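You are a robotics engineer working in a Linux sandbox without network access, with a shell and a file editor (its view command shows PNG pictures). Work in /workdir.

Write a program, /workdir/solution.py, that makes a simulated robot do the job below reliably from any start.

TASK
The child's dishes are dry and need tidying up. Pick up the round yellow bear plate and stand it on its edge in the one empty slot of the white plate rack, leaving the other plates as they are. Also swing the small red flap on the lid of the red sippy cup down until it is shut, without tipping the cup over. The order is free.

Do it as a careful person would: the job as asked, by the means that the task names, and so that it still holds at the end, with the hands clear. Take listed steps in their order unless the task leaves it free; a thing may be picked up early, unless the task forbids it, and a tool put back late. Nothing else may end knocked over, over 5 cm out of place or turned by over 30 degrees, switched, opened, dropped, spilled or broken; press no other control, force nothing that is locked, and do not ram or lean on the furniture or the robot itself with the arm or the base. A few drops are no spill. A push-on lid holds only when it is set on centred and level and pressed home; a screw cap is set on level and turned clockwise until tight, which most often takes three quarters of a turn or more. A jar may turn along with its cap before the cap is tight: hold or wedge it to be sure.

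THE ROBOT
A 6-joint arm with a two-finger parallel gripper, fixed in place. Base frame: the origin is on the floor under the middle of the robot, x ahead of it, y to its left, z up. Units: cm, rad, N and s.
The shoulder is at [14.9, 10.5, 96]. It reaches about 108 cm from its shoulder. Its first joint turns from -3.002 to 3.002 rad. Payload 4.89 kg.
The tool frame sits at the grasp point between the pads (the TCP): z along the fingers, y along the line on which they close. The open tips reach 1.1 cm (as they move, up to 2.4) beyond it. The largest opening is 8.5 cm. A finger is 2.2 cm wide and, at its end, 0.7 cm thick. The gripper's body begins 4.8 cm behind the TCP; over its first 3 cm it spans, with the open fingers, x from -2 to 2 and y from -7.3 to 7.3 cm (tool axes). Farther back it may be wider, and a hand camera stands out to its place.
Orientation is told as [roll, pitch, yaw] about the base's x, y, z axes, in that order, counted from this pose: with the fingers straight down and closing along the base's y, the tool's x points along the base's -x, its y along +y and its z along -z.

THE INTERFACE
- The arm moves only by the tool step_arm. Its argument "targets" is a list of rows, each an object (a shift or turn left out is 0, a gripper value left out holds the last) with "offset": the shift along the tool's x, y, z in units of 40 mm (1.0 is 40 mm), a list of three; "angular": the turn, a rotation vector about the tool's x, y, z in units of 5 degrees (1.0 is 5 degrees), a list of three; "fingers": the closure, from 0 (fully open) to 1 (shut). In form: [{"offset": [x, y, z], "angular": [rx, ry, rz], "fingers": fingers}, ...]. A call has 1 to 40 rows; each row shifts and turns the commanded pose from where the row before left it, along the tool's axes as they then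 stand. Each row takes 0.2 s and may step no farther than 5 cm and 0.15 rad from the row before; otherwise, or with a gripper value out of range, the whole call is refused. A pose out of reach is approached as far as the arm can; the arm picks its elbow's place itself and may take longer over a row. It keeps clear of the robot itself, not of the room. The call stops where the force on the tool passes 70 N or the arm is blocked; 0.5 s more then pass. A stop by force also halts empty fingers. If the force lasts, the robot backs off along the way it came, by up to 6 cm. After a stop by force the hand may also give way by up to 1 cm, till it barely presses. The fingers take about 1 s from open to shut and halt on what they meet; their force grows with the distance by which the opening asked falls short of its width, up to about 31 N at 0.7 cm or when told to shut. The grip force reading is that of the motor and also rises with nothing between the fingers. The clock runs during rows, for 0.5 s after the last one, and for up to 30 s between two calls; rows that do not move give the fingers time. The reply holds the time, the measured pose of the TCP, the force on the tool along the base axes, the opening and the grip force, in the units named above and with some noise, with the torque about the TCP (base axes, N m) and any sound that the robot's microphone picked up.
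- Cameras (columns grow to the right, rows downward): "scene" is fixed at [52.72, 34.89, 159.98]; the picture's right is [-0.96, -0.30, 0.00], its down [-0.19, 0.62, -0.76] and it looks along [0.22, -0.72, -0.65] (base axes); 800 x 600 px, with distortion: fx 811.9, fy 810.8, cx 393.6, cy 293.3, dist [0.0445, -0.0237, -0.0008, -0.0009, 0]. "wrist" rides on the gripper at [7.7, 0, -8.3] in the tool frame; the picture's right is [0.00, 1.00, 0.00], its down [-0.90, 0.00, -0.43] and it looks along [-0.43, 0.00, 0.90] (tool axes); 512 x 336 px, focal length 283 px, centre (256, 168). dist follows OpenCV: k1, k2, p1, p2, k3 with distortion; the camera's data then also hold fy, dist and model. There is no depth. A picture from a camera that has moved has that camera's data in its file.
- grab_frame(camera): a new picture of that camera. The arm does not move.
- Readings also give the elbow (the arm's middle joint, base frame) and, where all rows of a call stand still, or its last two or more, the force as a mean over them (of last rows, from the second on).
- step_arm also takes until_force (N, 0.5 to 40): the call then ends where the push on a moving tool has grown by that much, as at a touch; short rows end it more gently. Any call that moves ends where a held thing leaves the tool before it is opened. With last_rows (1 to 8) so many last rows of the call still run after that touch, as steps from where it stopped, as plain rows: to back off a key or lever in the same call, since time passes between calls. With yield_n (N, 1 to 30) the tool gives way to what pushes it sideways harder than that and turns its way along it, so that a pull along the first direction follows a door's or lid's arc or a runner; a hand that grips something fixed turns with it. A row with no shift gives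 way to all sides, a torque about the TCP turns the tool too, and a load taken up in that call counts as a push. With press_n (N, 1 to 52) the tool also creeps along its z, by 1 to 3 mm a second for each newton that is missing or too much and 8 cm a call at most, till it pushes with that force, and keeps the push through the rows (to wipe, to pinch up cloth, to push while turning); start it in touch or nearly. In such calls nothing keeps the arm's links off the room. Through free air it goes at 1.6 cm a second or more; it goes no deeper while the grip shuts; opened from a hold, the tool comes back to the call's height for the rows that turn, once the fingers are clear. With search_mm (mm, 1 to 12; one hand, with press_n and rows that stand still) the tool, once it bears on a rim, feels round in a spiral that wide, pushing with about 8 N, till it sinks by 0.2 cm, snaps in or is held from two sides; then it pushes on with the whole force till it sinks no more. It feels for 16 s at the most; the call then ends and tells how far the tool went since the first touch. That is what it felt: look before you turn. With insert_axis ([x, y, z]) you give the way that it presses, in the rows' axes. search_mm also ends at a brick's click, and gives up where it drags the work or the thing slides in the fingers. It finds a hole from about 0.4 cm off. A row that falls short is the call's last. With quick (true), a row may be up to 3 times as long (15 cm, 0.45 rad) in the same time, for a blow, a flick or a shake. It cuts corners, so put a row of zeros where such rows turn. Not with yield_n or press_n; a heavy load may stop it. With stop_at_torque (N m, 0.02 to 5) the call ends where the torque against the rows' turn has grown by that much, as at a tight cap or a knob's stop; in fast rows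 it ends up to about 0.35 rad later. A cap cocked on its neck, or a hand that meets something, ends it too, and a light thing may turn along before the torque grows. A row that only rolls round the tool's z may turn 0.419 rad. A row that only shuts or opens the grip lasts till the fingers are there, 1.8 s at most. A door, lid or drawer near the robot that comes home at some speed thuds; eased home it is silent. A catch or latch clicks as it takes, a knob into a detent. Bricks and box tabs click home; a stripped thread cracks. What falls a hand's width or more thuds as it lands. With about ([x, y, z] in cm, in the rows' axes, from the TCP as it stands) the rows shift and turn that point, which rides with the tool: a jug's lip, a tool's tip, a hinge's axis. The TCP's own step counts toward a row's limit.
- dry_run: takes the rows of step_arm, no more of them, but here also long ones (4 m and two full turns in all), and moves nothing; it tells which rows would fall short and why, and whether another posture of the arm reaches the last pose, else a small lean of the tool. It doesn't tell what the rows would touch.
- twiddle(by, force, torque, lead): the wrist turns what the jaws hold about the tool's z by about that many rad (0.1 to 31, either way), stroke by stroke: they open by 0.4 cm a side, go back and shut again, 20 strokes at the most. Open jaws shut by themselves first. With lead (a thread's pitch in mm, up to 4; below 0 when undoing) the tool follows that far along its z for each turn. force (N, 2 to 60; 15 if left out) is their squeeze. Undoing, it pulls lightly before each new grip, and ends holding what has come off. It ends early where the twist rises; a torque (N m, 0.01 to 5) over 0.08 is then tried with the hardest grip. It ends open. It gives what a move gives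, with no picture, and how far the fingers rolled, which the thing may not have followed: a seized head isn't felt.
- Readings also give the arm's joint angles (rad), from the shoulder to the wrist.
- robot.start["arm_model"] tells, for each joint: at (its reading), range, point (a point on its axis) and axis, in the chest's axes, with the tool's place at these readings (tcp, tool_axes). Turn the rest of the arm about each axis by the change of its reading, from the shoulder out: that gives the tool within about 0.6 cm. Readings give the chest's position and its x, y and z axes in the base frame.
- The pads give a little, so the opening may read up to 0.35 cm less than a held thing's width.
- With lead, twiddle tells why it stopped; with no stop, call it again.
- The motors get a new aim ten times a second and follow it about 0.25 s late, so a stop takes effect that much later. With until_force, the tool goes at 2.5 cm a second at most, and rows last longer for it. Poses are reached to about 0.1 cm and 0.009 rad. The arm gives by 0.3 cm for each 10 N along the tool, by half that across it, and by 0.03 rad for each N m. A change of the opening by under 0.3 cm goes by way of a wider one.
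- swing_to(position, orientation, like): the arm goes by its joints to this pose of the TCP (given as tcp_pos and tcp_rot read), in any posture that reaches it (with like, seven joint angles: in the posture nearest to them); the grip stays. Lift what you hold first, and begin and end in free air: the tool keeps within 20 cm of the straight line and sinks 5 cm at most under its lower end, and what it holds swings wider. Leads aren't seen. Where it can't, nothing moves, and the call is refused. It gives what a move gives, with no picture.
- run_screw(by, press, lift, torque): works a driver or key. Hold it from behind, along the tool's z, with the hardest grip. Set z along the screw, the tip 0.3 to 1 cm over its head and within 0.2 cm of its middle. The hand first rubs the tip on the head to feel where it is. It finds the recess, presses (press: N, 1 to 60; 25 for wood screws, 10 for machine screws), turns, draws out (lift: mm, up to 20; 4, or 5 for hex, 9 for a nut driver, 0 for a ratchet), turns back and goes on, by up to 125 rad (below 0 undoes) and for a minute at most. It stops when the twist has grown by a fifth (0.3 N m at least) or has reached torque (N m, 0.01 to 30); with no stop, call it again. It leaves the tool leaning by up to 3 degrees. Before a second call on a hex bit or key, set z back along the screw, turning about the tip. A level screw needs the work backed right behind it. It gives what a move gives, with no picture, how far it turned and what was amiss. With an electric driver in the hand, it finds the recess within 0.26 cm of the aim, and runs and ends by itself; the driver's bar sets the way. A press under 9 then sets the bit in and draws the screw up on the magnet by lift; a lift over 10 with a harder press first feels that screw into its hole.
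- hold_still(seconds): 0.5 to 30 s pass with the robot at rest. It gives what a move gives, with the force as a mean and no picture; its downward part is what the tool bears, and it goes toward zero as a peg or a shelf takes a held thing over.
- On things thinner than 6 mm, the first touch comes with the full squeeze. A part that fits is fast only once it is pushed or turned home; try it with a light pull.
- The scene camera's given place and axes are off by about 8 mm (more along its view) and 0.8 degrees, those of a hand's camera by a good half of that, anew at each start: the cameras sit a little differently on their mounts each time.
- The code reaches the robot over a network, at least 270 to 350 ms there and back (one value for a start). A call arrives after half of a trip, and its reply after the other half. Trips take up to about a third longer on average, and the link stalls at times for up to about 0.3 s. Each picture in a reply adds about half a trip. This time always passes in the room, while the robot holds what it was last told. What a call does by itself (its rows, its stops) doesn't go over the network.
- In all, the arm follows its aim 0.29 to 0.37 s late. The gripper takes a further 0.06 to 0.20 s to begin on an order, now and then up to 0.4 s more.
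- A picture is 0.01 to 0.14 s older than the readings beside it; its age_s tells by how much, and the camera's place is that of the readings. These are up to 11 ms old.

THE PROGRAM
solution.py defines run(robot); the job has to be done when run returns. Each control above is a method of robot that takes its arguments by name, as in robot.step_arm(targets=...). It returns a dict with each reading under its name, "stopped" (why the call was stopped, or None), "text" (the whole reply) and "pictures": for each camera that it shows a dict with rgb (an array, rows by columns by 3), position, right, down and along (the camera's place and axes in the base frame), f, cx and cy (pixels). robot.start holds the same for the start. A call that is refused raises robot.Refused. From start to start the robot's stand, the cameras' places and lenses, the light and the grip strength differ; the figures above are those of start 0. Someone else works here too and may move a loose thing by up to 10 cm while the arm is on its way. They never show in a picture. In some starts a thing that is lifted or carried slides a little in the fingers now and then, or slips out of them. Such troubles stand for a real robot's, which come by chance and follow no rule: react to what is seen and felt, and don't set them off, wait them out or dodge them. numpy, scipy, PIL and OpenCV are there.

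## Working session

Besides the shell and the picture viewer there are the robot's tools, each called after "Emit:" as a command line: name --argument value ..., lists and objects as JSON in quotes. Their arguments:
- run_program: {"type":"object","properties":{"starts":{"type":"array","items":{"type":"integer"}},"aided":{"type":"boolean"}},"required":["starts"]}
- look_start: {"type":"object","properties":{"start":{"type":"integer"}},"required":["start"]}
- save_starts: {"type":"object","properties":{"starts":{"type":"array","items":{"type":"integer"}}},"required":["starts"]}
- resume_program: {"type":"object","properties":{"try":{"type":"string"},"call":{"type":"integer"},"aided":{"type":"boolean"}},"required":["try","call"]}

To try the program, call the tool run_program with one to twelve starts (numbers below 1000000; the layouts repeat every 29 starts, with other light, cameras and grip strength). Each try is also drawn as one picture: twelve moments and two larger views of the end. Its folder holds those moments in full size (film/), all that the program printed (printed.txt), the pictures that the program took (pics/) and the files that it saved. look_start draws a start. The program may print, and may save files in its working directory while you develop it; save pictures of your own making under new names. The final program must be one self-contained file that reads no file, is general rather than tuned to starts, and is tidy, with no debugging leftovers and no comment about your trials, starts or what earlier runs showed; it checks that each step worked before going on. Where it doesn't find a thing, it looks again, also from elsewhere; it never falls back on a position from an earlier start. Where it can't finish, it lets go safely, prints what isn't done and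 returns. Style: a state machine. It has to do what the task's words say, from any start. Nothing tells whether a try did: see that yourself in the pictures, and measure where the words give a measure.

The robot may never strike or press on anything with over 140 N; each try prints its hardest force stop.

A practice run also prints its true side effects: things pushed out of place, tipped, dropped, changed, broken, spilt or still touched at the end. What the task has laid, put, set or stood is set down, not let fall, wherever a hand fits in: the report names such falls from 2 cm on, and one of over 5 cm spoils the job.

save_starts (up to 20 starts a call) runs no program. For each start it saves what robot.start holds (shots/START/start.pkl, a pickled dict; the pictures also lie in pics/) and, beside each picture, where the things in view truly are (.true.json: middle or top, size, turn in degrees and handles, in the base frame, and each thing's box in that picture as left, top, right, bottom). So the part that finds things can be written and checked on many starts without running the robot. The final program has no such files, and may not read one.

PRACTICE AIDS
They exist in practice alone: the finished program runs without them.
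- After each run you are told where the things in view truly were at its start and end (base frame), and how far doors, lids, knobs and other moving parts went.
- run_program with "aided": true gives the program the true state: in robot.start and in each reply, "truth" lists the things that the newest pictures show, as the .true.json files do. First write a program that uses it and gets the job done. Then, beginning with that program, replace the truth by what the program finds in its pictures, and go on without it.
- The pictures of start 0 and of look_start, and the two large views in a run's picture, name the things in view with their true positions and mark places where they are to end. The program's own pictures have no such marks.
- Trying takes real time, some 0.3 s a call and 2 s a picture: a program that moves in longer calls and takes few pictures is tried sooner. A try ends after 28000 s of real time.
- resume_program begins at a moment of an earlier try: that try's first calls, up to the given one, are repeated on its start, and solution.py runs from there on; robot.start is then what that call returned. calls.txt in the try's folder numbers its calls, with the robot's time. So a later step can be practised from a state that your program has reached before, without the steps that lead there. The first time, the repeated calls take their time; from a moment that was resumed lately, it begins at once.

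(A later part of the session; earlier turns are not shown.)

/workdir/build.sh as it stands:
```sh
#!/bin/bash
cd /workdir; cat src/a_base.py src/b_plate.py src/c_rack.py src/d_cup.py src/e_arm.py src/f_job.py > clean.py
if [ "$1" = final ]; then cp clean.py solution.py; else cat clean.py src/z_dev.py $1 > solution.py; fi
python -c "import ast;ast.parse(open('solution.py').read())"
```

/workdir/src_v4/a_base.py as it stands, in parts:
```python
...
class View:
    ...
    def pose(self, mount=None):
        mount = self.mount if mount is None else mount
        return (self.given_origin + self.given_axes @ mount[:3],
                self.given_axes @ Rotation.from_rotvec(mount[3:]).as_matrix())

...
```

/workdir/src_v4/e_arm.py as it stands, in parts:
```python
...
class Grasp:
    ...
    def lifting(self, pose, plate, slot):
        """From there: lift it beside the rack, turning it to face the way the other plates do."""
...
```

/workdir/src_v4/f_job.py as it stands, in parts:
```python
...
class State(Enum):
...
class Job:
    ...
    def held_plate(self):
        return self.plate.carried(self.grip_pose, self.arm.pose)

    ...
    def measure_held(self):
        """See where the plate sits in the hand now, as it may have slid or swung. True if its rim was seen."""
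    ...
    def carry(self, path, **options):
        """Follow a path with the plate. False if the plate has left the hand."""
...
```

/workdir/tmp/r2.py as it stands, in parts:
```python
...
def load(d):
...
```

```bash
cd /workdir && cat runs/032_start209/moves.txt | cut -c1-220 | head -90; ls runs/032_start209 runs/032_start209/film
```

```text
SURVEY
   1 pic {'camera': 'scene'}
      TRUTH yellow bear plate [ 89.  -16.   89.9] -90.0 0 None
      TRUTH front plate rack slot [ 74.7 -35.9  89.7] -90.0 None None
      TRUTH sippy cup flap [ 76.6  -2.6 100.1] None None 110.0
      TRUTH sippy cup lid [76.8 -2.6 95.1] -86.0 0 None
   2 dry every row is in reach
   3 8  [59.69, -16.98, 129.73] F [0.3, -0.3, 0.1] w 8.53 t 3.4   
   4 pic {'camera': 'wrist'}
   -> MEASURE_SLOT cpu 0.7 plate (array([ 88.82, -15.86,  89.32]), array([0., 0., 1.]), np.float64(1.0)) slot (array([ 74.81, -35.95,  87.6 ]), np.float64(0.1), np.float64(0.82)) cup (array([77.11, -2.16, 97.84]), 96, np
MEASURE_SLOT
   5 16  [59.73, -30.96, 111.61] F [-0.1, 0.2, 0.7] w 8.53 t 8.4   
   6 pic {'camera': 'wrist'}
   7 16  [63.82, -36.06, 112.5] F [-0.3, -0.3, -0.2] w 8.53 t 13.0   
   8 pic {'camera': 'wrist'}
   9 16  [60.33, -38.53, 110.95] F [-0.8, 0.3, -0.5] w 8.53 t 17.6   
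   10 pic {'camera': 'wrist'}
   -> PLAN_GRASP cpu 0.6 plate (array([ 88.82, -15.86,  89.32]), array([0., 0., 1.]), np.float64(1.0)) slot (array([ 74.81, -35.91,  87.98]), np.float64(0.2), np.float64(0.87)) cup (array([77.11, -2.16, 97.84]), 96, np.f
PLAN_GRASP
   11 16  [73.91, -19.8, 114.62] F [0.1, 0.6, 0.2] w 8.53 t 22.7   
   12 pic {'camera': 'wrist'}
   13 8  [73.73, -11.99, 114.47] F [-0.6, -0.2, -0.1] w 8.53 t 25.7   
   14 pic {'camera': 'wrist'}
   15 dry every row is in reach
   -> APPROACH cpu 2.6 plate (array([ 88.69, -15.94,  89.82]), array([ 0., -0.,  1.]), np.float64(0.98)) slot (array([ 74.81, -35.91,  87.98]), np.float64(0.2), np.float64(0.87)) cup (array([76.54, -2.57, 98.88]), 92, np
APPROACH
   16 pic {'camera': 'scene'}
   17 16  [71.87, -14.04, 107.16] F [0.3, -0.5, -0.9] w 3.17 t 33.9   
   18 pic {'camera': 'wrist'}
   19 pic {'camera': 'scene'}
   20 4 4 [76.98, -14.74, 94.11] F [-0.1, -0.6, -0.6] w 3.17 t 41.6   
   21 pic {'camera': 'wrist'}
   22 pic {'camera': 'scene'}
   -> GRIP cpu 0.9 plate (array([ 88.69, -15.94,  89.82]), array([ 0., -0.,  1.]), np.float64(0.98)) slot (array([ 74.81, -35.91,  87.98]), np.float64(0.2), np.float64(0.87)) cup (array([76.54, -2.57, 98.88]), 92, np.flo
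GRIP
   23 3 4 [76.69, -14.57, 92.88] F [-0.2, 1.1, 0.9] w 3.17 t 44.3   
   24 10 3 [76.87, -14.72, 91.99] F [0.6, -0.4, -0.1] w 3.17 t 47.0 stopped in row 9: the force on the tool changed by as much a  
   25 1  [76.97, -14.78, 92.18] F [1.1, 0.1, -0.2] w 3.17 t 48.1   
   26 11 8 [77.82, -14.93, 92.0] F [-0.5, -0.2, 0.6] w 3.17 t 49.9 stopped in row 5: the force on the tool changed by as much a  
   27 1  [77.82, -14.97, 92.37] F [-0.9, -0.1, -0.2] w 3.17 t 51.0   
   28 9 8 [81.22, -15.1, 92.34] F [-1.1, 0.0, -1.4] w 3.19 t 53.6   
   29 1  [80.7, -15.07, 91.58] F [0.2, -0.6, -0.7] w 1.82 t 55.3   
   30 1  [80.4, -15.05, 91.28] F [0.4, 0.9, 2.8] w 0.8 t 57.0   
   31 1  [80.52, -15.03, 91.38] F [2.9, 1.3, 4.9] w 0.45 t 58.5   
   32 pic {'camera': 'wrist'}
      TRUTH yellow bear plate [ 90.2 -16.3  90. ] -92.0 1 None
   -> TIP_UP cpu 0.5 plate (array([ 90.01, -16.38,  89.94]), array([-0.03, -0.01,  1.  ]), np.float64(0.7)) slot (array([ 74.81, -35.91,  87.98]), np.float64(0.2), np.float64(0.87)) cup (array([76.54, -2.57, 98.88]), 92,
TIP_UP
   33 20  [80.5, -15.21, 103.38] F [1.7, 1.0, -0.5] w 0.45 t 64.5   
   34 pic {'camera': 'wrist'}
      TRUTH yellow bear plate [ 86.  -16.1  95.2] -96.0 47 None
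   -> LIFT cpu 0.5 plate (array([ 85.68, -16.13,  95.28]), array([ 0.72, -0.13,  0.68]), np.float64(0.64)) slot (array([ 74.81, -35.91,  87.98]), np.float64(0.2), np.float64(0.87)) cup (array([76.54, -2.57, 98.88]), 92, 
LIFT
   35 40  [74.31, -16.54, 114.67] F [-1.0, -0.5, 1.0] w 0.0 t 72.9 stopped in row 33: the held thing left the tool; the command  
   -> WITHDRAW cpu 0.0 plate (array([ 74.46, -16.03, 105.02]), array([-0.89, -0.42,  0.14]), np.float64(0.64)) slot (array([ 74.81, -35.91,  87.98]), np.float64(0.2), np.float64(0.87)) cup (array([76.54, -2.57, 98.88]), 
WITHDRAW
   36 1  [74.32, -16.56, 114.68] F [-0.3, -0.5, 0.5] w 1.21 t 74.3   
   37 8 15 [70.63, -18.54, 120.39] F [0.1, -0.4, 0.1] w 1.21 t 78.0   
   38 4  [65.85, -18.43, 126.46] F [-0.1, 0.0, -1.0] w 1.21 t 79.7   
   -> SURVEY cpu 0.0 plate (array([ 85.68, -16.13,  95.28]), array([ 0.72, -0.13,  0.68]), np.float64(0.64)) slot (array([ 74.81, -35.91,  87.98]), np.float64(0.2), np.float64(0.87)) cup (array([76.54, -2.57, 98.88]), 92
SURVEY
   39 pic {'camera': 'scene'}
      TRUTH yellow bear plate [ 82.4 -11.9  89.9] 113.0 0 None
      TRUTH sippy cup flap [ 77.8   0.8 100.1] None None 110.0
      TRUTH sippy cup lid [77.7  0.9 95.1] 69.0 0 None
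   40 dry every row is in reach
   41 16  [52.06, -9.19, 130.14] F [-0.1, 0.4, -0.3] w 8.53 t 85.0   
   42 pic {'camera': 'wrist'}
   -> MEASURE_SLOT cpu 0.4 plate (array([ 82.  , -11.73,  89.9 ]), array([0., 0., 1.]), np.float64(0.98)) slot (array([ 74.81, -35.91,  87.98]), np.float64(0.2), np.float64(0.87)) cup (array([78.22,  1.23, 98.  ]), 68, n
MEASURE_SLOT
   -> PLAN_GRASP cpu 0.0 plate (array([ 82.  , -11.73,  89.9 ]), array([0., 0., 1.]), np.float64(0.98)) slot (array([ 74.81, -35.91,  87.98]), np.float64(0.2), np.float64(0.87)) cup (array([78.22,  1.23, 98.  ]), 68, np.
PLAN_GRASP
   43 8  [65.92, -14.81, 115.21] F [-0.7, -0.4, 0.2] w 8.53 t 88.1   
   44 pic {'camera': 'wrist'}
   45 8  [66.22, -7.2, 115.22] F [0.2, -0.1, 0.5] w 8.53 t 91.2   
   46 pic {'camera': 'wrist'}
   47 dry every row is in reach
   -> APPROACH cpu 5.8 plate (array([ 82.12, -11.82,  89.87]), array([-0.01, -0.  ,  1.  ]), np.float64(0.96)) slot (array([ 74.81, -35.91,  87.98]), np.float64(0.2), np.float64(0.87)) cup (array([77.57,  1.01, 98.77]), 
APPROACH
   48 pic {'camera': 'scene'}
   49 16  [65.63, -15.34, 106.8] F [-0.7, 0.5, 0.1] w 3.21 t 102.5   
   50 pic {'camera': 'wrist'}
   51 pic {'camera': 'scene'}
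   52 4 4 [70.62, -14.4, 94.36] F [0.5, -0.9, 0.7] w 3.21 t 110.0   
   53 pic {'camera': 'wrist'}
   54 pic {'camera': 'scene'}
   -> GRIP cpu 0.9 plate (array([ 82.12, -11.82,  89.87]), array([-0.01, -0.  ,  1.  ]), np.float64(0.96)) slot (array([ 74.81, -35.91,  87.98]), np.float64(0.2), np.float64(0.87)) cup (array([77.57,  1.01, 98.77]), 68, 
GRIP
   55 4 4 [70.37, -14.22, 92.67] F [0.5, -0.7, -0.4] w 3.21 t 112.9   
   56 9 3 [70.32, -14.11, 92.05] F [-0.1, 0.7, 1.2] w 3.21 t 115.1 stopped in row 7: the force on the tool changed by as much a  
runs/032_start209:
calls.txt
film
film.png
log.pkl
moves.txt
notes.pkl
pics
printed.txt
solution.py

runs/032_start209/film:
00_0s.png
01_18s.png
02_29s.png
03_42s.png
04_59s.png
05_78s.png
06_85s.png
07_98s.png
08_111s.png
09_140s.png
10_172s.png
11_198s.png
```

```bash
cd /workdir && cat > tmp/x_stage.py <<'EOF'

def prepare(job):
    def lift():
        self = job; self.robot.state = 'lift'; print('LIFT', file=self.robot.f)
        path = self.grasp.lifting(self.arm.pose, self.held_plate(), self.slot)
        self.way_back = path[::-1]
        for first in range(0, len(path), 8):
            if not self.carry(path[first:first + 8]):
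                return State.WITHDRAW
            seen = self.measure_held()
            print('   stage', first, seen, 'depth %.2f' % ((self.held_plate().centre - self.arm.pose.at) @ self.arm.pose.axes[:, 2]), 'share %.2f' % self.plate.share, file=self.robot.f)
        return State.ENTER if seen else State.PUT_BACK
    job.lift = lift
EOF
./build.sh tmp/x_stage.py
```

```text
(no output)
```

Emit:
run_program --starts '[206,209,204,1011,41,46]' --aided true

```text
start 206: the program ran to its end; ended at 133 s after 67 calls; force stops 0; side effects: none; picture: runs/033_start206/film.png
truly, at the start (base frame, cm): yellow bear plate middle [89.0, -16.0, 89.9], turned -90.0 degrees; sippy cup flap middle [76.6, -2.6, 100.1], turned to 110.0 degrees (shut 0.0, open 120.0); sippy cup lid middle [76.8, -2.6, 95.1], turned -86.0 degrees; red sippy cup middle [76.8, -2.6, 93.2], turned -86.0 degrees; drying rack rod middle [82.3, 5.1, 88.4], turned to 0.0 degrees (shut -60.0, open 75.0); drying rack rod middle [82.3, 3.3, 88.4], turned to -0.0 degrees (shut -60.0, open 75.0); drying rack rod middle [82.3, 1.4, 88.4], turned to 0.0 degrees (shut -60.0, open 75.0); drying rack rod middle [82.3, -0.4, 88.4], turned to 0.0 degrees (shut -60.0, open 75.0); drying rack rod middle [82.3, -2.3, 88.4], turned to -0.0 degrees (shut -60.0, open 75.0); drying rack rod middle [82.3, -4.1, 88.4], turned to 0.0 degrees (shut -60.0, open 75.0); drying rack rod middle [82.3, -6.0, 88.4], turned to -0.0 degrees (shut -60.0, open 75.0); tap spout middle [93.5, 14.2, 116.5], turned to 0.0 degrees (shut -35.0, open 75.0); drying rack rod middle [82.3, -7.9, 88.4], turned to 0.0 degrees (shut -60.0, open 75.0); drying rack rod middle [82.3, -9.7, 88.4], turned to 0.0 degrees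 (shut -60.0, open 75.0); roll-up drying rack middle [82.3, -11.6, 88.4], turned -90.0 degrees; drying rack rod middle [82.3, -13.4, 88.4], turned to -0.0 degrees (shut -60.0, open 75.0)
truly, at the end (base frame, cm): yellow bear plate middle [75.1, -35.9, 98.8], turned 90.0 degrees; front plate rack slot top [74.7, -35.9, 89.7], turned -90.0 degrees; sippy cup flap middle [75.2, -2.7, 99.3], turned to -0.0 degrees (shut 0.0, open 120.0); sippy cup lid middle [76.8, -2.6, 95.1], turned -86.0 degrees; red sippy cup middle [76.8, -2.6, 93.2], turned -86.0 degrees; tap spout middle [93.5, 14.2, 116.5], turned to 0.0 degrees (shut -35.0, open 75.0); drying rack rod middle [82.3, 1.4, 88.4], turned to 0.0 degrees (shut -60.0, open 75.0); drying rack rod middle [82.3, -0.4, 88.4], turned to 0.0 degrees (shut -60.0, open 75.0); drying rack rod middle [82.3, 3.3, 88.4], turned to -0.0 degrees (shut -60.0, open 75.0); drying rack rod middle [82.3, -2.3, 88.4], turned to -0.0 degrees (shut -60.0, open 75.0); drying rack rod middle [82.3, 5.1, 88.4], turned to 0.0 degrees (shut -60.0, open 75.0); drying rack rod middle [82.3, -4.1, 88.4], turned to 0.0 degrees (shut -60.0, open 75.0); drying rack rod middle [82.3, -6.0, 88.4], turned to -0.0 degrees (shut -60.0, open 75.0); drying rack rod middle [82.3, -7.9, 88.4], turned to 0.0 degrees (shut -60.0, open 75.0); drying rack rod middle [82.3, -9.7, 88.4], turned to -0.0 degrees (shut -60.0, open 75.0); roll-up drying rack middle [82.3, -11.6, 88.4], turned -90.0 degrees
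truly, parts that move: sippy cup flap turns from 0 (shut) to 120 (open) degrees: 110 at the start, -0 to 110 on the way, -0 at the end; drying rack rod turns from -60 (shut) to 75 (open) degrees: 0 at the start, 0 to 0 on the way, 0 at the end; drying rack rod turns from -60 (shut) to 75 (open) degrees: -0 at the start, -0 to -0 on the way, -0 at the end; drying rack rod turns from -60 (shut) to 75 (open) degrees: 0 at the start, 0 to 0 on the way, 0 at the end; drying rack rod turns from -60 (shut) to 75 (open) degrees: 0 at the start, 0 to 0 on the way, 0 at the end; drying rack rod turns from -60 (shut) to 75 (open) degrees: -0 at the start, -0 to -0 on the way, -0 at the end; drying rack rod turns from -60 (shut) to 75 (open) degrees: 0 at the start, 0 to 0 on the way, 0 at the end; drying rack rod turns from -60 (shut) to 75 (open) degrees: -0 at the start, -0 to -0 on the way, -0 at the end
Done: the yellow plate stands in the rack and the sippy cup's flap is shut.

start 209: the program ran to its end; ended at 135 s after 67 calls; force stops 0; side effects: none; picture: runs/033_start209/film.png
truly, at the start (base frame, cm): yellow bear plate middle [89.0, -16.0, 89.9], turned -90.0 degrees; front plate rack slot top [74.7, -35.9, 89.7], turned -90.0 degrees; sippy cup flap middle [76.6, -2.6, 100.1], turned to 110.0 degrees (shut 0.0, open 120.0); sippy cup lid middle [76.8, -2.6, 95.1], turned -86.0 degrees; red sippy cup middle [76.8, -2.6, 93.2], turned -86.0 degrees; tap spout middle [93.5, 14.1, 116.5], turned to 0.0 degrees (shut -35.0, open 75.0); drying rack rod middle [82.3, 5.1, 88.4], turned to 0.0 degrees (shut -60.0, open 75.0); drying rack rod middle [82.3, 3.3, 88.4], turned to -0.0 degrees (shut -60.0, open 75.0); drying rack rod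 middle [82.3, 1.4, 88.4], turned to 0.0 degrees (shut -60.0, open 75.0); drying rack rod middle [82.3, -0.4, 88.4], turned to 0.0 degrees (shut -60.0, open 75.0); drying rack rod middle [82.3, -2.3, 88.4], turned to -0.0 degrees (shut -60.0, open 75.0); drying rack rod middle [82.3, -4.2, 88.4], turned to 0.0 degrees (shut -60.0, open 75.0); drying rack rod middle [82.3, -6.0, 88.4], turned to -0.0 degrees (shut -60.0, open 75.0)
truly, at the end (base frame, cm): yellow bear plate middle [75.1, -35.9, 98.8], turned 91.0 degrees; front plate rack slot top [74.7, -35.9, 89.7], turned -90.0 degrees; sippy cup flap middle [75.2, -2.8, 99.3], turned to -0.0 degrees (shut 0.0, open 120.0); sippy cup lid middle [76.8, -2.6, 95.1], turned -86.0 degrees; red sippy cup middle [76.8, -2.6, 93.2], turned -86.0 degrees; tap spout middle [93.5, 14.1, 116.5], turned to 0.0 degrees (shut -35.0, open 75.0); drying rack rod middle [82.3, 1.4, 88.4], turned to 0.0 degrees (shut -60.0, open 75.0); drying rack rod middle [82.3, -0.4, 88.4], turned to 0.0 degrees (shut -60.0, open 75.0); drying rack rod middle [82.3, 3.3, 88.4], turned to -0.0 degrees (shut -60.0, open 75.0); drying rack rod middle [82.3, -2.3, 88.4], turned to -0.0 degrees (shut -60.0, open 75.0); drying rack rod middle [82.3, 5.1, 88.4], turned to 0.0 degrees (shut -60.0, open 75.0); drying rack rod middle [82.3, -4.2, 88.4], turned to 0.0 degrees (shut -60.0, open 75.0); drying rack rod middle [82.3, -6.0, 88.4], turned to -0.0 degrees (shut -60.0, open 75.0); drying rack rod middle [82.3, -7.9, 88.4], turned to 0.0 degrees (shut -60.0, open 75.0); drying rack rod middle [82.3, -9.7, 88.4], turned to -0.0 degrees (shut -60.0, open 75.0); roll-up drying rack middle [82.3, -11.6, 88.4], turned -90.0 degrees
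truly, parts that move: sippy cup flap turns from 0 (shut) to 120 (open) degrees: 110 at the start, -0 to 110 on the way, -0 at the end; tap spout turns from -35 (shut) to 75 (open) degrees: 0 at the start, 0 to 0 on the way, 0 at the end; drying rack rod turns from -60 (shut) to 75 (open) degrees: 0 at the start, 0 to 0 on the way, 0 at the end; drying rack rod turns from -60 (shut) to 75 (open) degrees: -0 at the start, -0 to -0 on the way, -0 at the end; drying rack rod turns from -60 (shut) to 75 (open) degrees: 0 at the start, 0 to 0 on the way, 0 at the end; drying rack rod turns from -60 (shut) to 75 (open) degrees: 0 at the start, 0 to 0 on the way, 0 at the end; drying rack rod turns from -60 (shut) to 75 (open) degrees: -0 at the start, -0 to -0 on the way, -0 at the end; drying rack rod turns from -60 (shut) to 75 (open) degrees: 0 at the start, 0 to 0 on the way, 0 at the end
Done: the yellow plate stands in the rack and the sippy cup's flap is shut.

start 204: the program ran to its end; ended at 139 s after 67 calls; force stops 0; side effects: none; picture: runs/033_start204/film.png
truly, at the start (base frame, cm): yellow bear plate middle [94.0, -11.0, 89.9], turned -90.0 degrees; front plate rack slot top [79.7, -30.9, 89.7], turned -90.0 degrees; sippy cup flap middle [81.6, 2.4, 100.1], turned to 110.0 degrees (shut 0.0, open 120.0)
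truly, at the end (base frame, cm): yellow bear plate middle [80.2, -30.9, 98.9], turned 90.0 degrees; front plate rack slot top [79.7, -30.9, 89.7], turned -90.0 degrees; sippy cup flap middle [80.2, 2.2, 99.3], turned to -0.0 degrees (shut 0.0, open 120.0); sippy cup lid middle [81.8, 2.4, 95.1], turned -86.0 degrees; red sippy cup middle [81.8, 2.4, 93.2], turned -86.0 degrees; tap spout middle [98.5, 19.1, 116.5], turned to 0.0 degrees (shut -35.0, open 75.0); drying rack rod middle [87.3, 6.4, 88.4], turned to 0.0 degrees (shut -60.0, open 75.0); drying rack rod middle [87.3, 4.6, 88.4], turned to -0.0 degrees (shut -60.0, open 75.0); drying rack rod middle [87.3, 8.3, 88.4], turned to -0.0 degrees (shut -60.0, open 75.0); drying rack rod middle [87.3, 2.7, 88.4], turned to 0.0 degrees (shut -60.0, open 75.0); drying rack rod middle [87.3, 10.1, 88.4], turned to -0.0 degrees (shut -60.0, open 75.0); drying rack rod middle [87.3, 0.8, 88.4], turned to 0.0 degrees (shut -60.0, open 75.0); drying rack rod middle [87.3, -1.0, 88.4], turned to -0.0 degrees (shut -60.0, open 75.0); drying rack rod middle [87.3, -2.9, 88.4], turned to 0.0 degrees (shut -60.0, open 75.0); drying rack rod middle [87.3, -4.7, 88.4], turned to -0.0 degrees (shut -60.0, open 75.0); roll-up drying rack middle [87.3, -6.6, 88.4], turned -90.0 degrees
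truly, parts that move: sippy cup flap turns from 0 (shut) to 120 (open) degrees: 110 at the start, -0 to 110 on the way, -0 at the end; middle clip jaw turns from 0 (shut) to 28 (open) degrees: -0 at the start, -0 to -0 on the way, -0 at the end; tap spout turns from -35 (shut) to 75 (open) degrees: 0 at the start, 0 to 0 on the way, 0 at the end; drying rack rod turns from -60 (shut) to 75 (open) degrees: 0 at the start, 0 to 0 on the way, 0 at the end; drying rack rod turns from -60 (shut) to 75 (open) degrees: -0 at the start, -0.1 to -0 on the way, -0 at the end; drying rack rod turns from -60 (shut) to 75 (open) degrees: -0 at the start, -0 to -0 on the way, -0 at the end; drying rack rod turns from -60 (shut) to 75 (open) degrees: 0 at the start, 0 to 0 on the way, 0 at the end; drying rack rod turns from -60 (shut) to 75 (open) degrees: 0 at the start, 0 to 0 on the way, 0 at the end
Done: the yellow plate stands in the rack and the sippy cup's flap is shut.

start 1011: the program ran to its end; ended at 138 s after 67 calls; force stops 0; side effects: none; picture: runs/033_start1011/film.png
truly, at the start (base frame, cm): yellow bear plate middle [94.0, -11.0, 89.9], turned -90.0 degrees; front plate rack slot top [79.7, -30.9, 89.7], turned -90.0 degrees; sippy cup flap middle [81.6, 2.4, 100.1], turned to 110.0 degrees (shut 0.0, open 120.0); sippy cup lid middle [81.8, 2.4, 95.1], turned -86.0 degrees; red sippy cup middle [81.8, 2.4, 93.2], turned -86.0 degrees; tap spout middle [98.5, 19.1, 116.5], turned to 0.0 degrees (shut -35.0, open 75.0)
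truly, at the end (base frame, cm): yellow bear plate middle [80.1, -30.9, 98.8], turned 90.0 degrees; front plate rack slot top [79.7, -30.9, 89.7], turned -90.0 degrees; sippy cup flap middle [80.2, 2.2, 99.3], turned to -0.0 degrees (shut 0.0, open 120.0); sippy cup lid middle [81.8, 2.4, 95.1], turned -86.0 degrees; red sippy cup middle [81.8, 2.4, 93.2], turned -86.0 degrees; tap spout middle [98.5, 19.1, 116.5], turned to 0.0 degrees (shut -35.0, open 75.0); drying rack rod middle [87.3, 6.4, 88.4], turned to 0.0 degrees (shut -60.0, open 75.0); drying rack rod middle [87.3, 4.6, 88.4], turned to -0.0 degrees (shut -60.0, open 75.0); drying rack rod middle [87.3, 8.3, 88.4], turned to -0.0 degrees (shut -60.0, open 75.0); drying rack rod middle [87.3, 2.7, 88.4], turned to 0.0 degrees (shut -60.0, open 75.0); drying rack rod middle [87.3, 10.1, 88.4], turned to -0.0 degrees (shut -60.0, open 75.0); drying rack rod middle [87.3, 0.8, 88.4], turned to 0.0 degrees (shut -60.0, open 75.0); drying rack rod middle [87.3, -1.0, 88.4], turned to -0.0 degrees (shut -60.0, open 75.0); drying rack rod middle [87.3, -2.9, 88.4], turned to 0.0 degrees (shut -60.0, open 75.0); drying rack rod middle [87.3, -4.7, 88.4], turned to -0.0 degrees (shut -60.0, open 75.0); roll-up drying rack middle [87.3, -6.6, 88.4], turned -90.0 degrees
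truly, parts that move: sippy cup flap turns from 0 (shut) to 120 (open) degrees: 110 at the start, -0 to 110 on the way, -0 at the end; tap spout turns from -35 (shut) to 75 (open) degrees: 0 at the start, 0 to 0 on the way, 0 at the end; middle clip jaw turns from 0 (shut) to 28 (open) degrees: -0 at the start, -0 to -0 on the way, -0 at the end; drying rack rod turns from -60 (shut) to 75 (open) degrees: -0 at the start, -0 to -0 on the way, -0 at the end; drying rack rod turns from -60 (shut) to 75 (open) degrees: 0 at the start, 0 to 0 on the way, 0 at the end; drying rack rod turns from -60 (shut) to 75 (open) degrees: 0 at the start, 0 to 0 on the way, 0 at the end; drying rack rod turns from -60 (shut) to 75 (open) degrees: -0 at the start, -0 to -0 on the way, 0 at the end; drying rack rod turns from -60 (shut) to 75 (open) degrees: -0 at the start, -0 to -0 on the way, -0 at the end
Done: the yellow plate stands in the rack and the sippy cup's flap is shut.

start 41: the program ran to its end; ended at 136 s after 67 calls; force stops 0; side effects: none; picture: runs/033_start41/film.png
truly, at the start (base frame, cm): yellow bear plate middle [89.0, -16.0, 89.9], turned -90.0 degrees; sippy cup flap middle [76.6, -2.6, 100.1], turned to 110.0 degrees (shut 0.0, open 120.0)
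truly, at the end (base frame, cm): yellow bear plate middle [75.1, -35.9, 98.8], turned 90.0 degrees; front plate rack slot top [74.7, -35.9, 89.7], turned -90.0 degrees; sippy cup flap middle [75.2, -2.8, 99.3], turned to -0.0 degrees (shut 0.0, open 120.0); sippy cup lid middle [76.8, -2.6, 95.1], turned -86.0 degrees; red sippy cup middle [76.8, -2.6, 93.2], turned -86.0 degrees; tap spout middle [93.5, 14.1, 116.5], turned to 0.0 degrees (shut -35.0, open 75.0); drying rack rod middle [82.3, 1.4, 88.4], turned to 0.0 degrees (shut -60.0, open 75.0); drying rack rod middle [82.3, -0.4, 88.4], turned to -0.0 degrees (shut -60.0, open 75.0); drying rack rod middle [82.3, 3.3, 88.4], turned to -0.0 degrees (shut -60.0, open 75.0); drying rack rod middle [82.3, -2.3, 88.4], turned to 0.0 degrees (shut -60.0, open 75.0); drying rack rod middle [82.3, 5.1, 88.4], turned to 0.0 degrees (shut -60.0, open 75.0); drying rack rod middle [82.3, -4.2, 88.4], turned to 0.0 degrees (shut -60.0, open 75.0); drying rack rod middle [82.3, -6.0, 88.4], turned to -0.0 degrees (shut -60.0, open 75.0); drying rack rod middle [82.3, -7.9, 88.4], turned to 0.0 degrees (shut -60.0, open 75.0); drying rack rod middle [82.3, -9.7, 88.4], turned to -0.0 degrees (shut -60.0, open 75.0); roll-up drying rack middle [82.3, -11.6, 88.4], turned -90.0 degrees
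truly, parts that move: sippy cup flap turns from 0 (shut) to 120 (open) degrees: 110 at the start, -0 to 110 on the way, -0 at the end; drying rack rod turns from -60 (shut) to 75 (open) degrees: 0 at the start, 0 to 0 on the way, -0 at the end; drying rack rod turns from -60 (shut) to 75 (open) degrees: -0 at the start, -0 to -0 on the way, -0 at the end; drying rack rod turns from -60 (shut) to 75 (open) degrees: -0 at the start, -0 to -0 on the way, -0 at the end; drying rack rod turns from -60 (shut) to 75 (open) degrees: 0 at the start, 0 to 0 on the way, -0 at the end; drying rack rod turns from -60 (shut) to 75 (open) degrees: 0 at the start, 0 to 0 on the way, 0 at the end; drying rack rod turns from -60 (shut) to 75 (open) degrees: 0 at the start, 0 to 0 on the way, 0 at the end; drying rack rod turns from -60 (shut) to 75 (open) degrees: -0 at the start, -0 to -0 on the way, 0 at the end
Done: the yellow plate stands in the rack and the sippy cup's flap is shut.

start 46: the program ran to its end; ended at 138 s after 67 calls; force stops 0; side effects: none; picture: runs/033_start46/film.png
truly, at the start (base frame, cm): yellow bear plate middle [84.0, -11.0, 89.9], turned -90.0 degrees; front plate rack slot top [69.7, -30.9, 89.7], turned -90.0 degrees; sippy cup flap middle [71.6, 2.4, 100.1], turned to 110.0 degrees (shut 0.0, open 120.0); sippy cup lid middle [71.8, 2.4, 95.1], turned -86.0 degrees; red sippy cup middle [71.8, 2.4, 93.2], turned -86.0 degrees; drying rack rod middle [77.3, -2.9, 88.4], turned to 0.0 degrees (shut -60.0, open 75.0); drying rack rod middle [77.3, -1.0, 88.4], turned to -0.0 degrees (shut -60.0, open 75.0); drying rack rod middle [77.3, -4.7, 88.4], turned to 0.0 degrees (shut -60.0, open 75.0); drying rack rod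 middle [77.3, 0.9, 88.4], turned to 0.0 degrees (shut -60.0, open 75.0); roll-up drying rack middle [77.3, -6.6, 88.4], turned -90.0 degrees; drying rack rod middle [77.3, 2.7, 88.4], turned to -0.0 degrees (shut -60.0, open 75.0); drying rack rod middle [77.3, -8.4, 88.4], turned to -0.0 degrees (shut -60.0, open 75.0); drying rack rod middle [77.3, 4.6, 88.4], turned to 0.0 degrees (shut -60.0, open 75.0); drying rack rod middle [77.3, -10.3, 88.4], turned to 0.0 degrees (shut -60.0, open 75.0); drying rack rod middle [77.3, 6.4, 88.4], turned to 0.0 degrees (shut -60.0, open 75.0); drying rack rod middle [77.3, -12.1, 88.4], turned to -0.0 degrees (shut -60.0, open 75.0)
truly, at the end (base frame, cm): yellow bear plate middle [70.2, -30.9, 98.8], turned 90.0 degrees; front plate rack slot top [69.7, -30.9, 89.7], turned -90.0 degrees; sippy cup flap middle [70.2, 2.3, 99.3], turned to -0.0 degrees (shut 0.0, open 120.0); sippy cup lid middle [71.8, 2.4, 95.1], turned -86.0 degrees; red sippy cup middle [71.8, 2.4, 93.2], turned -86.0 degrees; tap spout middle [88.5, 19.2, 116.5], turned to 0.0 degrees (shut -35.0, open 75.0); drying rack rod middle [77.3, 6.4, 88.4], turned to 0.0 degrees (shut -60.0, open 75.0); drying rack rod middle [77.3, 4.6, 88.4], turned to -0.0 degrees (shut -60.0, open 75.0); drying rack rod middle [77.3, 8.3, 88.4], turned to -0.0 degrees (shut -60.0, open 75.0); drying rack rod middle [77.3, 2.7, 88.4], turned to 0.0 degrees (shut -60.0, open 75.0); drying rack rod middle [77.3, 10.1, 88.4], turned to 0.0 degrees (shut -60.0, open 75.0); drying rack rod middle [77.3, 0.9, 88.4], turned to 0.0 degrees (shut -60.0, open 75.0); drying rack rod middle [77.3, -1.0, 88.4], turned to -0.0 degrees (shut -60.0, open 75.0); drying rack rod middle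 [77.3, -2.9, 88.4], turned to 0.0 degrees (shut -60.0, open 75.0); drying rack rod middle [77.3, -4.7, 88.4], turned to -0.0 degrees (shut -60.0, open 75.0); roll-up drying rack middle [77.3, -6.6, 88.4], turned -90.0 degrees
truly, parts that move: sippy cup flap turns from 0 (shut) to 120 (open) degrees: 110 at the start, -0 to 110 on the way, -0 at the end; drying rack rod turns from -60 (shut) to 75 (open) degrees: 0 at the start, 0 to 0 on the way, 0 at the end; drying rack rod turns from -60 (shut) to 75 (open) degrees: -0 at the start, -0 to -0 on the way, -0 at the end; drying rack rod turns from -60 (shut) to 75 (open) degrees: 0 at the start, 0 to 0 on the way, -0 at the end; drying rack rod turns from -60 (shut) to 75 (open) degrees: 0 at the start, 0 to 0 on the way, 0 at the end; drying rack rod turns from -60 (shut) to 75 (open) degrees: -0 at the start, -0 to -0 on the way, 0 at the end; drying rack rod turns from -60 (shut) to 75 (open) degrees: -0 at the start, -0 to -0 on the way, 0 at the end; drying rack rod turns from -60 (shut) to 75 (open) degrees: 0 at the start, 0 to 0 on the way, -0 at the end
Done: the yellow plate stands in the rack and the sippy cup's flap is shut.
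```

```bash
cd /workdir && for s in 206 209 204 1011 41 46; do echo == $s; sed -n '/^TIP_UP/,/^SEAT/p' runs/033_start$s/moves.txt | grep -v TRUTH | grep -v pic | cut -c1-110; done; python sm.py 033
```

```text
== 206
TIP_UP
   31 20  [80.89, -14.35, 102.86] F [0.2, 1.0, -1.0] w 0.41 t 61.4   
   -> LIFT cpu 0.5 plate (array([ 86.09, -14.45,  95.39]), array([0.73, 0.  , 0.68]), np.float64(0.74)) slot (
LIFT
   33 8  [79.08, -14.35, 107.5] F [-0.3, 0.0, -4.3] w 0.41 t 64.8   
   stage 0 True depth 6.93 share 0.78
   35 8  [71.43, -13.25, 112.74] F [0.1, -0.8, -3.1] w 0.41 t 68.3   
   stage 8 True depth 6.84 share 0.73
   37 10  [73.84, -13.58, 113.81] F [0.5, 0.2, -3.8] w 0.41 t 72.1   
   stage 16 True depth 7.27 share 0.71
   39 9  [74.1, -16.19, 114.08] F [0.7, 0.3, -4.0] w 0.41 t 75.8   
   stage 24 True depth 7.22 share 0.72
   41 8  [73.28, -16.55, 114.12] F [-1.2, 0.5, -3.3] w 0.41 t 79.2   
   stage 32 True depth 7.24 share 0.72
ENTER
   43 2  [72.77, -16.51, 114.17] F [0.2, 0.3, -4.7] w 0.41 t 81.3   
   44 34 4 [73.01, -36.23, 110.47] F [-0.7, 0.1, -3.4] w 0.41 t 90.4   
   -> SEAT cpu 0.1 plate (array([ 74.61, -36.04, 101.2 ]), array([-1.  , -0.01, -0.  ]), np.float64(0.72)) slo
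SEAT
== 209
TIP_UP
   31 20  [80.25, -15.31, 102.98] F [0.3, 0.5, 0.2] w 0.5 t 63.1   
   -> LIFT cpu 0.6 plate (array([ 85.53, -16.17,  95.12]), array([ 0.71, -0.13,  0.7 ]), np.float64(0.64)) slo
LIFT
   33 8  [78.76, -15.09, 107.64] F [0.0, -0.2, -3.7] w 0.43 t 66.6   
   stage 0 True depth 7.35 share 0.65
   35 8  [71.76, -12.73, 113.04] F [0.1, -0.7, -4.1] w 0.43 t 70.1   
   stage 8 True depth 7.45 share 0.66
   37 8  [74.53, -13.73, 114.08] F [-0.4, -0.5, -3.0] w 0.38 t 73.6   
   stage 16 True depth 7.85 share 0.68
   39 8  [74.09, -16.69, 114.41] F [0.4, 0.8, -3.0] w 0.38 t 77.2   
   stage 24 True depth 8.25 share 0.68
   41 8  [73.18, -16.9, 114.32] F [-0.2, 0.0, -4.1] w 0.38 t 80.7   
   stage 32 True depth 8.12 share 0.72
ENTER
   43 2  [72.54, -16.88, 114.34] F [-0.4, 0.1, -3.1] w 0.38 t 83.1   
   44 34 4 [72.51, -36.7, 111.03] F [-0.1, 0.4, -4.4] w 0.38 t 92.1   
   -> SEAT cpu 0.1 plate (array([ 74.63, -36.12, 101.13]), array([-1., -0., -0.]), np.float64(0.72)) slot (arr
SEAT
== 204
TIP_UP
   31 20  [83.99, -10.03, 102.84] F [0.8, -0.5, 0.3] w 0.45 t 65.2   
   -> LIFT cpu 0.6 plate (array([ 89.34, -10.92,  95.  ]), array([ 0.69, -0.15,  0.71]), np.float64(0.63)) slo
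LIFT
   33 8  [82.5, -9.86, 107.62] F [0.3, -0.1, -4.8] w 0.41 t 68.9   
   stage 0 True depth 7.20 share 0.64
   35 8  [76.82, -7.85, 113.01] F [0.7, -0.3, -2.8] w 0.41 t 72.4   
   stage 8 True depth 7.22 share 0.67
   37 8  [79.66, -8.71, 114.01] F [0.6, -1.4, -3.3] w 0.41 t 76.0   
   stage 16 True depth 7.94 share 0.67
   39 8  [79.3, -11.64, 114.53] F [-0.1, 0.0, -4.3] w 0.41 t 79.8   
   stage 24 True depth 7.70 share 0.68
   41 8  [78.33, -11.77, 114.46] F [0.8, -0.3, -3.5] w 0.41 t 83.4   
   stage 32 True depth 7.63 share 0.66
ENTER
   43 2  [77.77, -11.87, 114.41] F [-0.4, 0.2, -3.6] w 0.41 t 85.8   
   44 34 4 [77.66, -31.6, 110.57] F [-0.5, 0.0, -3.9] w 0.41 t 94.9   
   -> SEAT cpu 0.1 plate (array([ 79.52, -31.06, 101.06]), array([-1.  ,  0.01,  0.  ]), np.float64(0.66)) slo
SEAT
== 1011
TIP_UP
   31 20  [83.99, -9.93, 103.04] F [1.6, 0.0, -1.1] w 0.49 t 64.0   
   -> LIFT cpu 0.5 plate (array([ 89.31, -10.79,  94.99]), array([ 0.71, -0.12,  0.69]), np.float64(0.65)) slo
LIFT
   33 8  [82.49, -9.76, 107.76] F [-1.4, 0.5, -4.1] w 0.4 t 68.5   
   stage 0 True depth 7.64 share 0.65
   35 8  [76.77, -7.65, 113.19] F [-0.4, -0.6, -3.7] w 0.4 t 72.1   
   stage 8 True depth 7.68 share 0.69
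   37 8  [79.54, -8.82, 114.12] F [-0.3, -0.9, -3.6] w 0.4 t 75.6   
   stage 16 True depth 7.73 share 0.72
   39 8  [79.07, -11.48, 114.6] F [0.0, -0.3, -3.8] w 0.4 t 79.2   
   stage 24 True depth 7.59 share 0.68
   41 8  [78.16, -11.96, 114.57] F [0.0, -0.4, -3.3] w 0.4 t 82.8   
   stage 32 True depth 7.62 share 0.63
ENTER
   43 2  [77.8, -11.95, 114.59] F [-0.1, 0.6, -2.9] w 0.4 t 85.2   
   44 34 4 [78.04, -31.33, 110.52] F [-0.3, 0.2, -4.2] w 0.4 t 94.0   
   -> SEAT cpu 0.1 plate (array([ 79.77, -30.89, 100.96]), array([-1.  , -0.01, -0.  ]), np.float64(0.63)) slo
SEAT
== 41
TIP_UP
   31 20  [81.1, -14.17, 102.91] F [1.4, 0.1, -1.2] w 0.39 t 63.8   
   -> LIFT cpu 0.5 plate (array([ 86.33, -14.36,  95.32]), array([0.73, 0.01, 0.68]), np.float64(0.78)) slot (
LIFT
   33 8  [79.11, -14.3, 107.57] F [0.2, -0.8, -3.0] w 0.39 t 67.3   
   stage 0 True depth 7.70 share 0.79
   35 8  [71.58, -13.08, 112.75] F [-0.6, 0.3, -3.4] w 0.39 t 71.0   
   stage 8 True depth 7.77 share 0.78
   37 10  [73.94, -13.69, 113.69] F [-0.3, 0.0, -3.5] w 0.39 t 75.0   
   stage 16 True depth 8.34 share 0.82
   39 8  [74.19, -16.16, 114.26] F [-0.2, 0.2, -3.8] w 0.39 t 78.5   
   stage 24 True depth 8.20 share 0.81
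   41 8  [73.32, -16.53, 114.19] F [0.3, 0.3, -3.0] w 0.39 t 82.0   
   stage 32 True depth 8.06 share 0.77
ENTER
   43 2  [72.42, -16.57, 114.23] F [0.4, 0.6, -3.2] w 0.39 t 84.3   
   44 34 4 [72.38, -36.28, 110.99] F [0.0, 0.1, -3.4] w 0.39 t 93.1   
   -> SEAT cpu 0.1 plate (array([ 74.43, -35.97, 101.12]), array([-1.  , -0.01, -0.  ]), np.float64(0.77)) slo
SEAT
== 46
TIP_UP
   31 20  [76.05, -9.07, 102.83] F [1.6, 0.4, -0.6] w 0.4 t 64.2   
   -> LIFT cpu 0.6 plate (array([81.3 , -9.17, 95.22]), array([0.72, 0.02, 0.69]), np.float64(0.68)) slot (arr
LIFT
   33 8  [74.08, -9.3, 107.41] F [1.1, 0.1, -3.6] w 0.4 t 67.8   
   stage 0 True depth 7.05 share 0.73
   35 8  [66.41, -8.23, 112.89] F [-0.9, -0.6, -2.9] w 0.4 t 71.4   
   stage 8 True depth 6.92 share 0.69
   37 10  [68.99, -8.48, 113.76] F [-0.3, -0.7, -3.6] w 0.4 t 75.3   
   stage 16 True depth 7.07 share 0.72
   39 9  [69.02, -11.04, 114.2] F [0.6, 0.3, -3.9] w 0.4 t 79.1   
   stage 24 True depth 7.71 share 0.74
   41 8  [68.43, -11.4, 114.27] F [0.2, -0.4, -3.7] w 0.4 t 82.7   
   stage 32 True depth 7.65 share 0.74
ENTER
   43 2  [67.53, -11.37, 114.2] F [0.0, 0.5, -3.9] w 0.4 t 85.1   
   44 34 4 [67.8, -31.11, 110.61] F [0.8, 0.3, -4.8] w 0.4 t 94.2   
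   -> SEAT cpu 0.1 plate (array([ 69.7 , -30.91, 101.07]), array([-1., -0., -0.]), np.float64(0.74)) slot (arr
SEAT
033_start41 ok rel [7.8, 7.7, 8.6, 8.6, 9.0, 9.0, 9.0, None] seat [109.56] Fmax 5 tilt 85 ['(0, 1, 2, 6)'] []
033_start46 ok rel [7.8, 7.7, 7.8, 7.9, 7.9, 8.6, 8.5, None] seat [109.24] Fmax 6 tilt 86 ['(0, 1, 2, 6)'] []
033_start204 ok rel [8.0, 7.9, 8.1, 8.0, 8.6, 8.7, 8.6, None] seat [109.15] Fmax 6 tilt 86 ['(-6, 1, 0, 6)'] []
033_start206 ok rel [7.8, 7.8, 7.8, 7.9, 8.2, 8.2, 8.2, None] seat [108.6] Fmax 5 tilt 85 ['(0, 1, 2, 6)'] []
033_start209 ok rel [8.0, 7.9, 8.1, 8.1, 8.5, 9.1, 9.1, None] seat [109.41] Fmax 6 tilt 84 ['(-6, 1, 0, 6)'] []
033_start1011 ok rel [8.0, 7.8, 8.3, 8.3, 8.3, 8.2, 8.3, None] seat [108.71] Fmax 7 tilt 84 ['(-6, 1, 0, 6)'] []
```

```bash
cd /workdir && cat > tmp/slides.py <<'EOF'
import glob,pickle,numpy as np
from scipy.spatial.transform import Rotation
out=[]
for d in sorted(glob.glob('runs/0[123]*_start*')):
    try: L=pickle.load(open(d+'/log.pkl','rb'))
    except Exception: continue
    pose=None; first=None; last=None; lost=False
    try:
        for s,r in L:
            if 'tcp_pos' in r: pose=(np.array(r['tcp_pos']),Rotation.from_euler('xyz',r['tcp_rot']).as_matrix()@np.diag([-1.,1,-1]))
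            if s in('lift','bring','enter') and 'left the tool' in (r.get('stopped') or ''): lost=True; break
            t=[t for t in r.get('truth',[]) if t['name']=='yellow bear plate']
            if t and 'wrist' in r.get('pictures',{}) and s in('tip_up','lift'):
                z=float(((np.array(t[0]['centre'])-pose[0])@pose[1])[2])
                if s=='tip_up' and last is None: first=z
                if s=='lift': last=z
            if s in('seat','put_back','regrip') and last: break
    except Exception as e: continue
    if first and (last or lost): out.append((d[5:],round(first,1),'LOST' if lost else round(last-first,1)))
print(len(out)); print([o for o in out if o[2]=='LOST' or o[2]>0.35])
print(np.histogram([o[2] for o in out if o[2]!='LOST'],np.arange(-.25,2.1,.2)))
EOF
python tmp/slides.py
```

```text
45
[('021_start12', 7.9, 0.8), ('021_start41', 7.9, 0.8), ('021_start46', 7.7, 1.3), ('022_start53', 7.9, 0.4), ('022_start57', 7.8, 0.4), ('022_start60', 7.8, 0.6), ('022_start61', 7.9, 0.5), ('023_start62', 8.0, 0.4), ('024_start62', 7.9, 0.7), ('024_start64', 8.1, 1.3), ('024_start67', 7.9, 0.9), ('030_start69', 7.9, 0.7), ('032_start1011', 7.9, 0.8), ('032_start204', 7.8, 0.7), ('032_start206', 7.8, 1.6), ('032_start207', 7.9, 0.4), ('032_start209', 8.1, 'LOST'), ('033_start1011', 7.8, 0.4), ('033_start204', 7.9, 0.8), ('033_start206', 7.8, 0.4), ('033_start209', 7.9, 1.2), ('033_start41', 7.7, 1.3), ('033_start46', 7.7, 0.8)]
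(array([ 0,  7, 15,  7,  4,  6,  0,  4,  0,  1,  0]), array([-0.25, -0.05,  0.15,  0.35,  0.55,  0.75,  0.95,  1.15,  1.35,
        1.55,  1.75,  1.95]))
```

```bash
cd /workdir && cat > tmp/mc.py <<'EOF'
import numpy as np
rng=np.random.default_rng(0)
def trial(thr,lam,down,up,own,maxre=3,last=4):
    s=max(0,rng.normal(.15,.1)); n=0
    def go(k):
        return sum(rng.uniform(.35,.9) for _ in range(rng.poisson(lam*k)))
    for st in range(5):
        s+=go(1)
        if s>1.8: return 1,n
        if s+rng.normal(0,.1)>thr and n<maxre and st<last:
            n+=1; s+=go(down)
            if s>1.8 or rng.random()<own: return 1,n
            s=max(0,rng.normal(.15,.1))+go(up)
    return int(s>1.8),n
for lam in(.2,.3):
  for down,up in((1,1),(.5,.5),(0.25,.5)):
    print(lam,down,up,[(thr,)+tuple(np.round(np.mean([trial(thr,lam,down,up,.005) for _ in range(20000)],0),3)) for thr in(9,1.1,.8,.5)])
EOF
python tmp/mc.py | sed 's/np.float64//g'
```

```text
0.2 1 1 [(9, (0.078), (0.0)), (1.1, (0.058), (0.21)), (0.8, (0.049), (0.473)), (0.5, (0.047), (0.764))]
0.2 0.5 0.5 [(9, (0.073), (0.0)), (1.1, (0.045), (0.206)), (0.8, (0.032), (0.454)), (0.5, (0.027), (0.727))]
0.2 0.25 0.5 [(9, (0.075), (0.0)), (1.1, (0.037), (0.202)), (0.8, (0.023), (0.454)), (0.5, (0.02), (0.728))]
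0.3 1 1 [(9, (0.173), (0.0)), (1.1, (0.142), (0.348)), (0.8, (0.124), (0.674)), (0.5, (0.123), (1.048))]
0.3 0.5 0.5 [(9, (0.175), (0.0)), (1.1, (0.102), (0.338)), (0.8, (0.08), (0.671)), (0.5, (0.068), (1.02))]
0.3 0.25 0.5 [(9, (0.178), (0.0)), (1.1, (0.094), (0.337)), (0.8, (0.062), (0.673)), (0.5, (0.05), (1.031))]
```

View /workdir/start0/pics/000_scene.png

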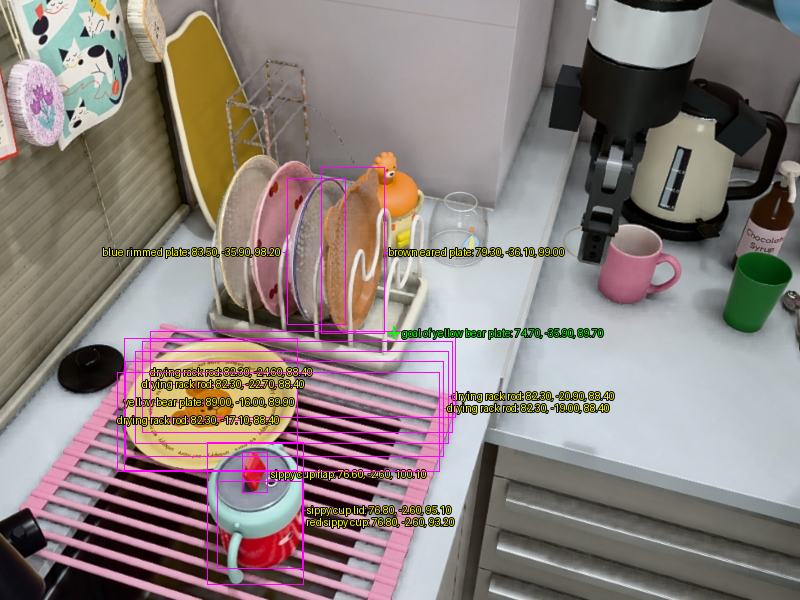

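```bash
cd /workdir && sed -n '/^REGRIP/,/^BRING/p' runs/018_start46/moves.txt | cut -c1-200; python - <<'EOF'
import json
for t in json.load(open('shots/0/pics/'+sorted(__import__('os').listdir('shots/0/pics'))[2])) if False else []: pass
import glob
f=sorted(glob.glob('shots/0/pics/*scene*.true.json'))[0]
T=json.load(open(f)); T=T if isinstance(T,list) else T.get('things',T)
for t in T:
    if 'rod' in t['name'] and abs(t['centre'][1]+13.4)>.3: continue
    print({k:v for k,v in t.items() if k in('name','centre','top','size','yaw')})
EOF
```

```text
REGRIP
   34 2  [81.31, -10.27, 108.42] F [1.0, 0.1, -3.3] w 0.41 t 73.9   
   35 17 3 [81.33, -10.24, 108.22] F [0.6, 0.1, -2.2] w 0.41 t 75.9 stopped in row 6: the force on the tool changed by as much a  
   36 pic {'camera': 'wrist'}
      TRUTH yellow bear plate [83.1 -9.9 98.2] 90.0 91 None
   37 1  [81.34, -10.25, 108.26] F [0.3, -0.4, 0.5] w 1.01 t 78.2   
   38 5 3 [81.67, -10.26, 107.73] F [1.0, 0.4, 0.0] w 1.01 t 80.1 stopped in row 5: the force on the tool changed by as much a  
   39 1  [81.66, -10.25, 107.9] F [0.0, 0.0, 2.5] w 0.42 t 81.7   
   40 pic {'camera': 'wrist'}
      TRUTH yellow bear plate [ 83.2 -10.5  98.1] 91.0 90 None
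   -> LIFT cpu 0.9 plate (array([ 83.35, -10.39,  98.5 ]), array([-1.  , -0.03,  0.  ]), np.float64(0.74)) slot (array([ 69.85, -30.85,  88.  ]), np.float64(0.5), np.float64(0.86)) cup (array([71.73, 
LIFT
   41 14  [67.75, -11.05, 122.96] F [-0.5, 0.2, -3.1] w 0.42 t 86.4   
   42 pic {'camera': 'wrist'}
      TRUTH yellow bear plate [ 69.2 -11.4 113.2] 90.0 90 None
   -> BRING cpu 0.5 plate (array([ 69.36, -11.22, 113.61]), array([-1.  , -0.01,  0.01]), np.float64(0.79)) slot (array([ 69.85, -30.85,  88.  ]), np.float64(0.5), np.float64(0.86)) cup (array([71.73,
BRING
{'name': 'yellow bear plate', 'centre': [89.0, -16.0, 89.9], 'size': [19.1, 18.6, 2.2], 'yaw': -90.0}
{'name': 'front plate rack slot', 'top': [74.7, -35.9, 89.7], 'size': [20.0, 3.6], 'yaw': -90.0}
{'name': 'sippy cup flap', 'centre': [76.6, -2.6, 100.1]}
{'name': 'brown eared plate', 'centre': [79.3, -36.1, 99.0], 'size': [19.1, 19.3, 2.2], 'yaw': -90.0}
{'name': 'sippy cup lid', 'centre': [76.8, -2.6, 95.1], 'size': [14.0, 8.8, 7.3], 'yaw': -86.0}
{'name': 'blue rimmed plate', 'centre': [83.5, -35.9, 98.2], 'size': [17.8, 17.8, 2.2], 'yaw': -90.0}
{'name': 'red sippy cup', 'centre': [76.8, -2.6, 93.2], 'size': [7.9, 7.7, 8.8], 'yaw': -86.0}
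```

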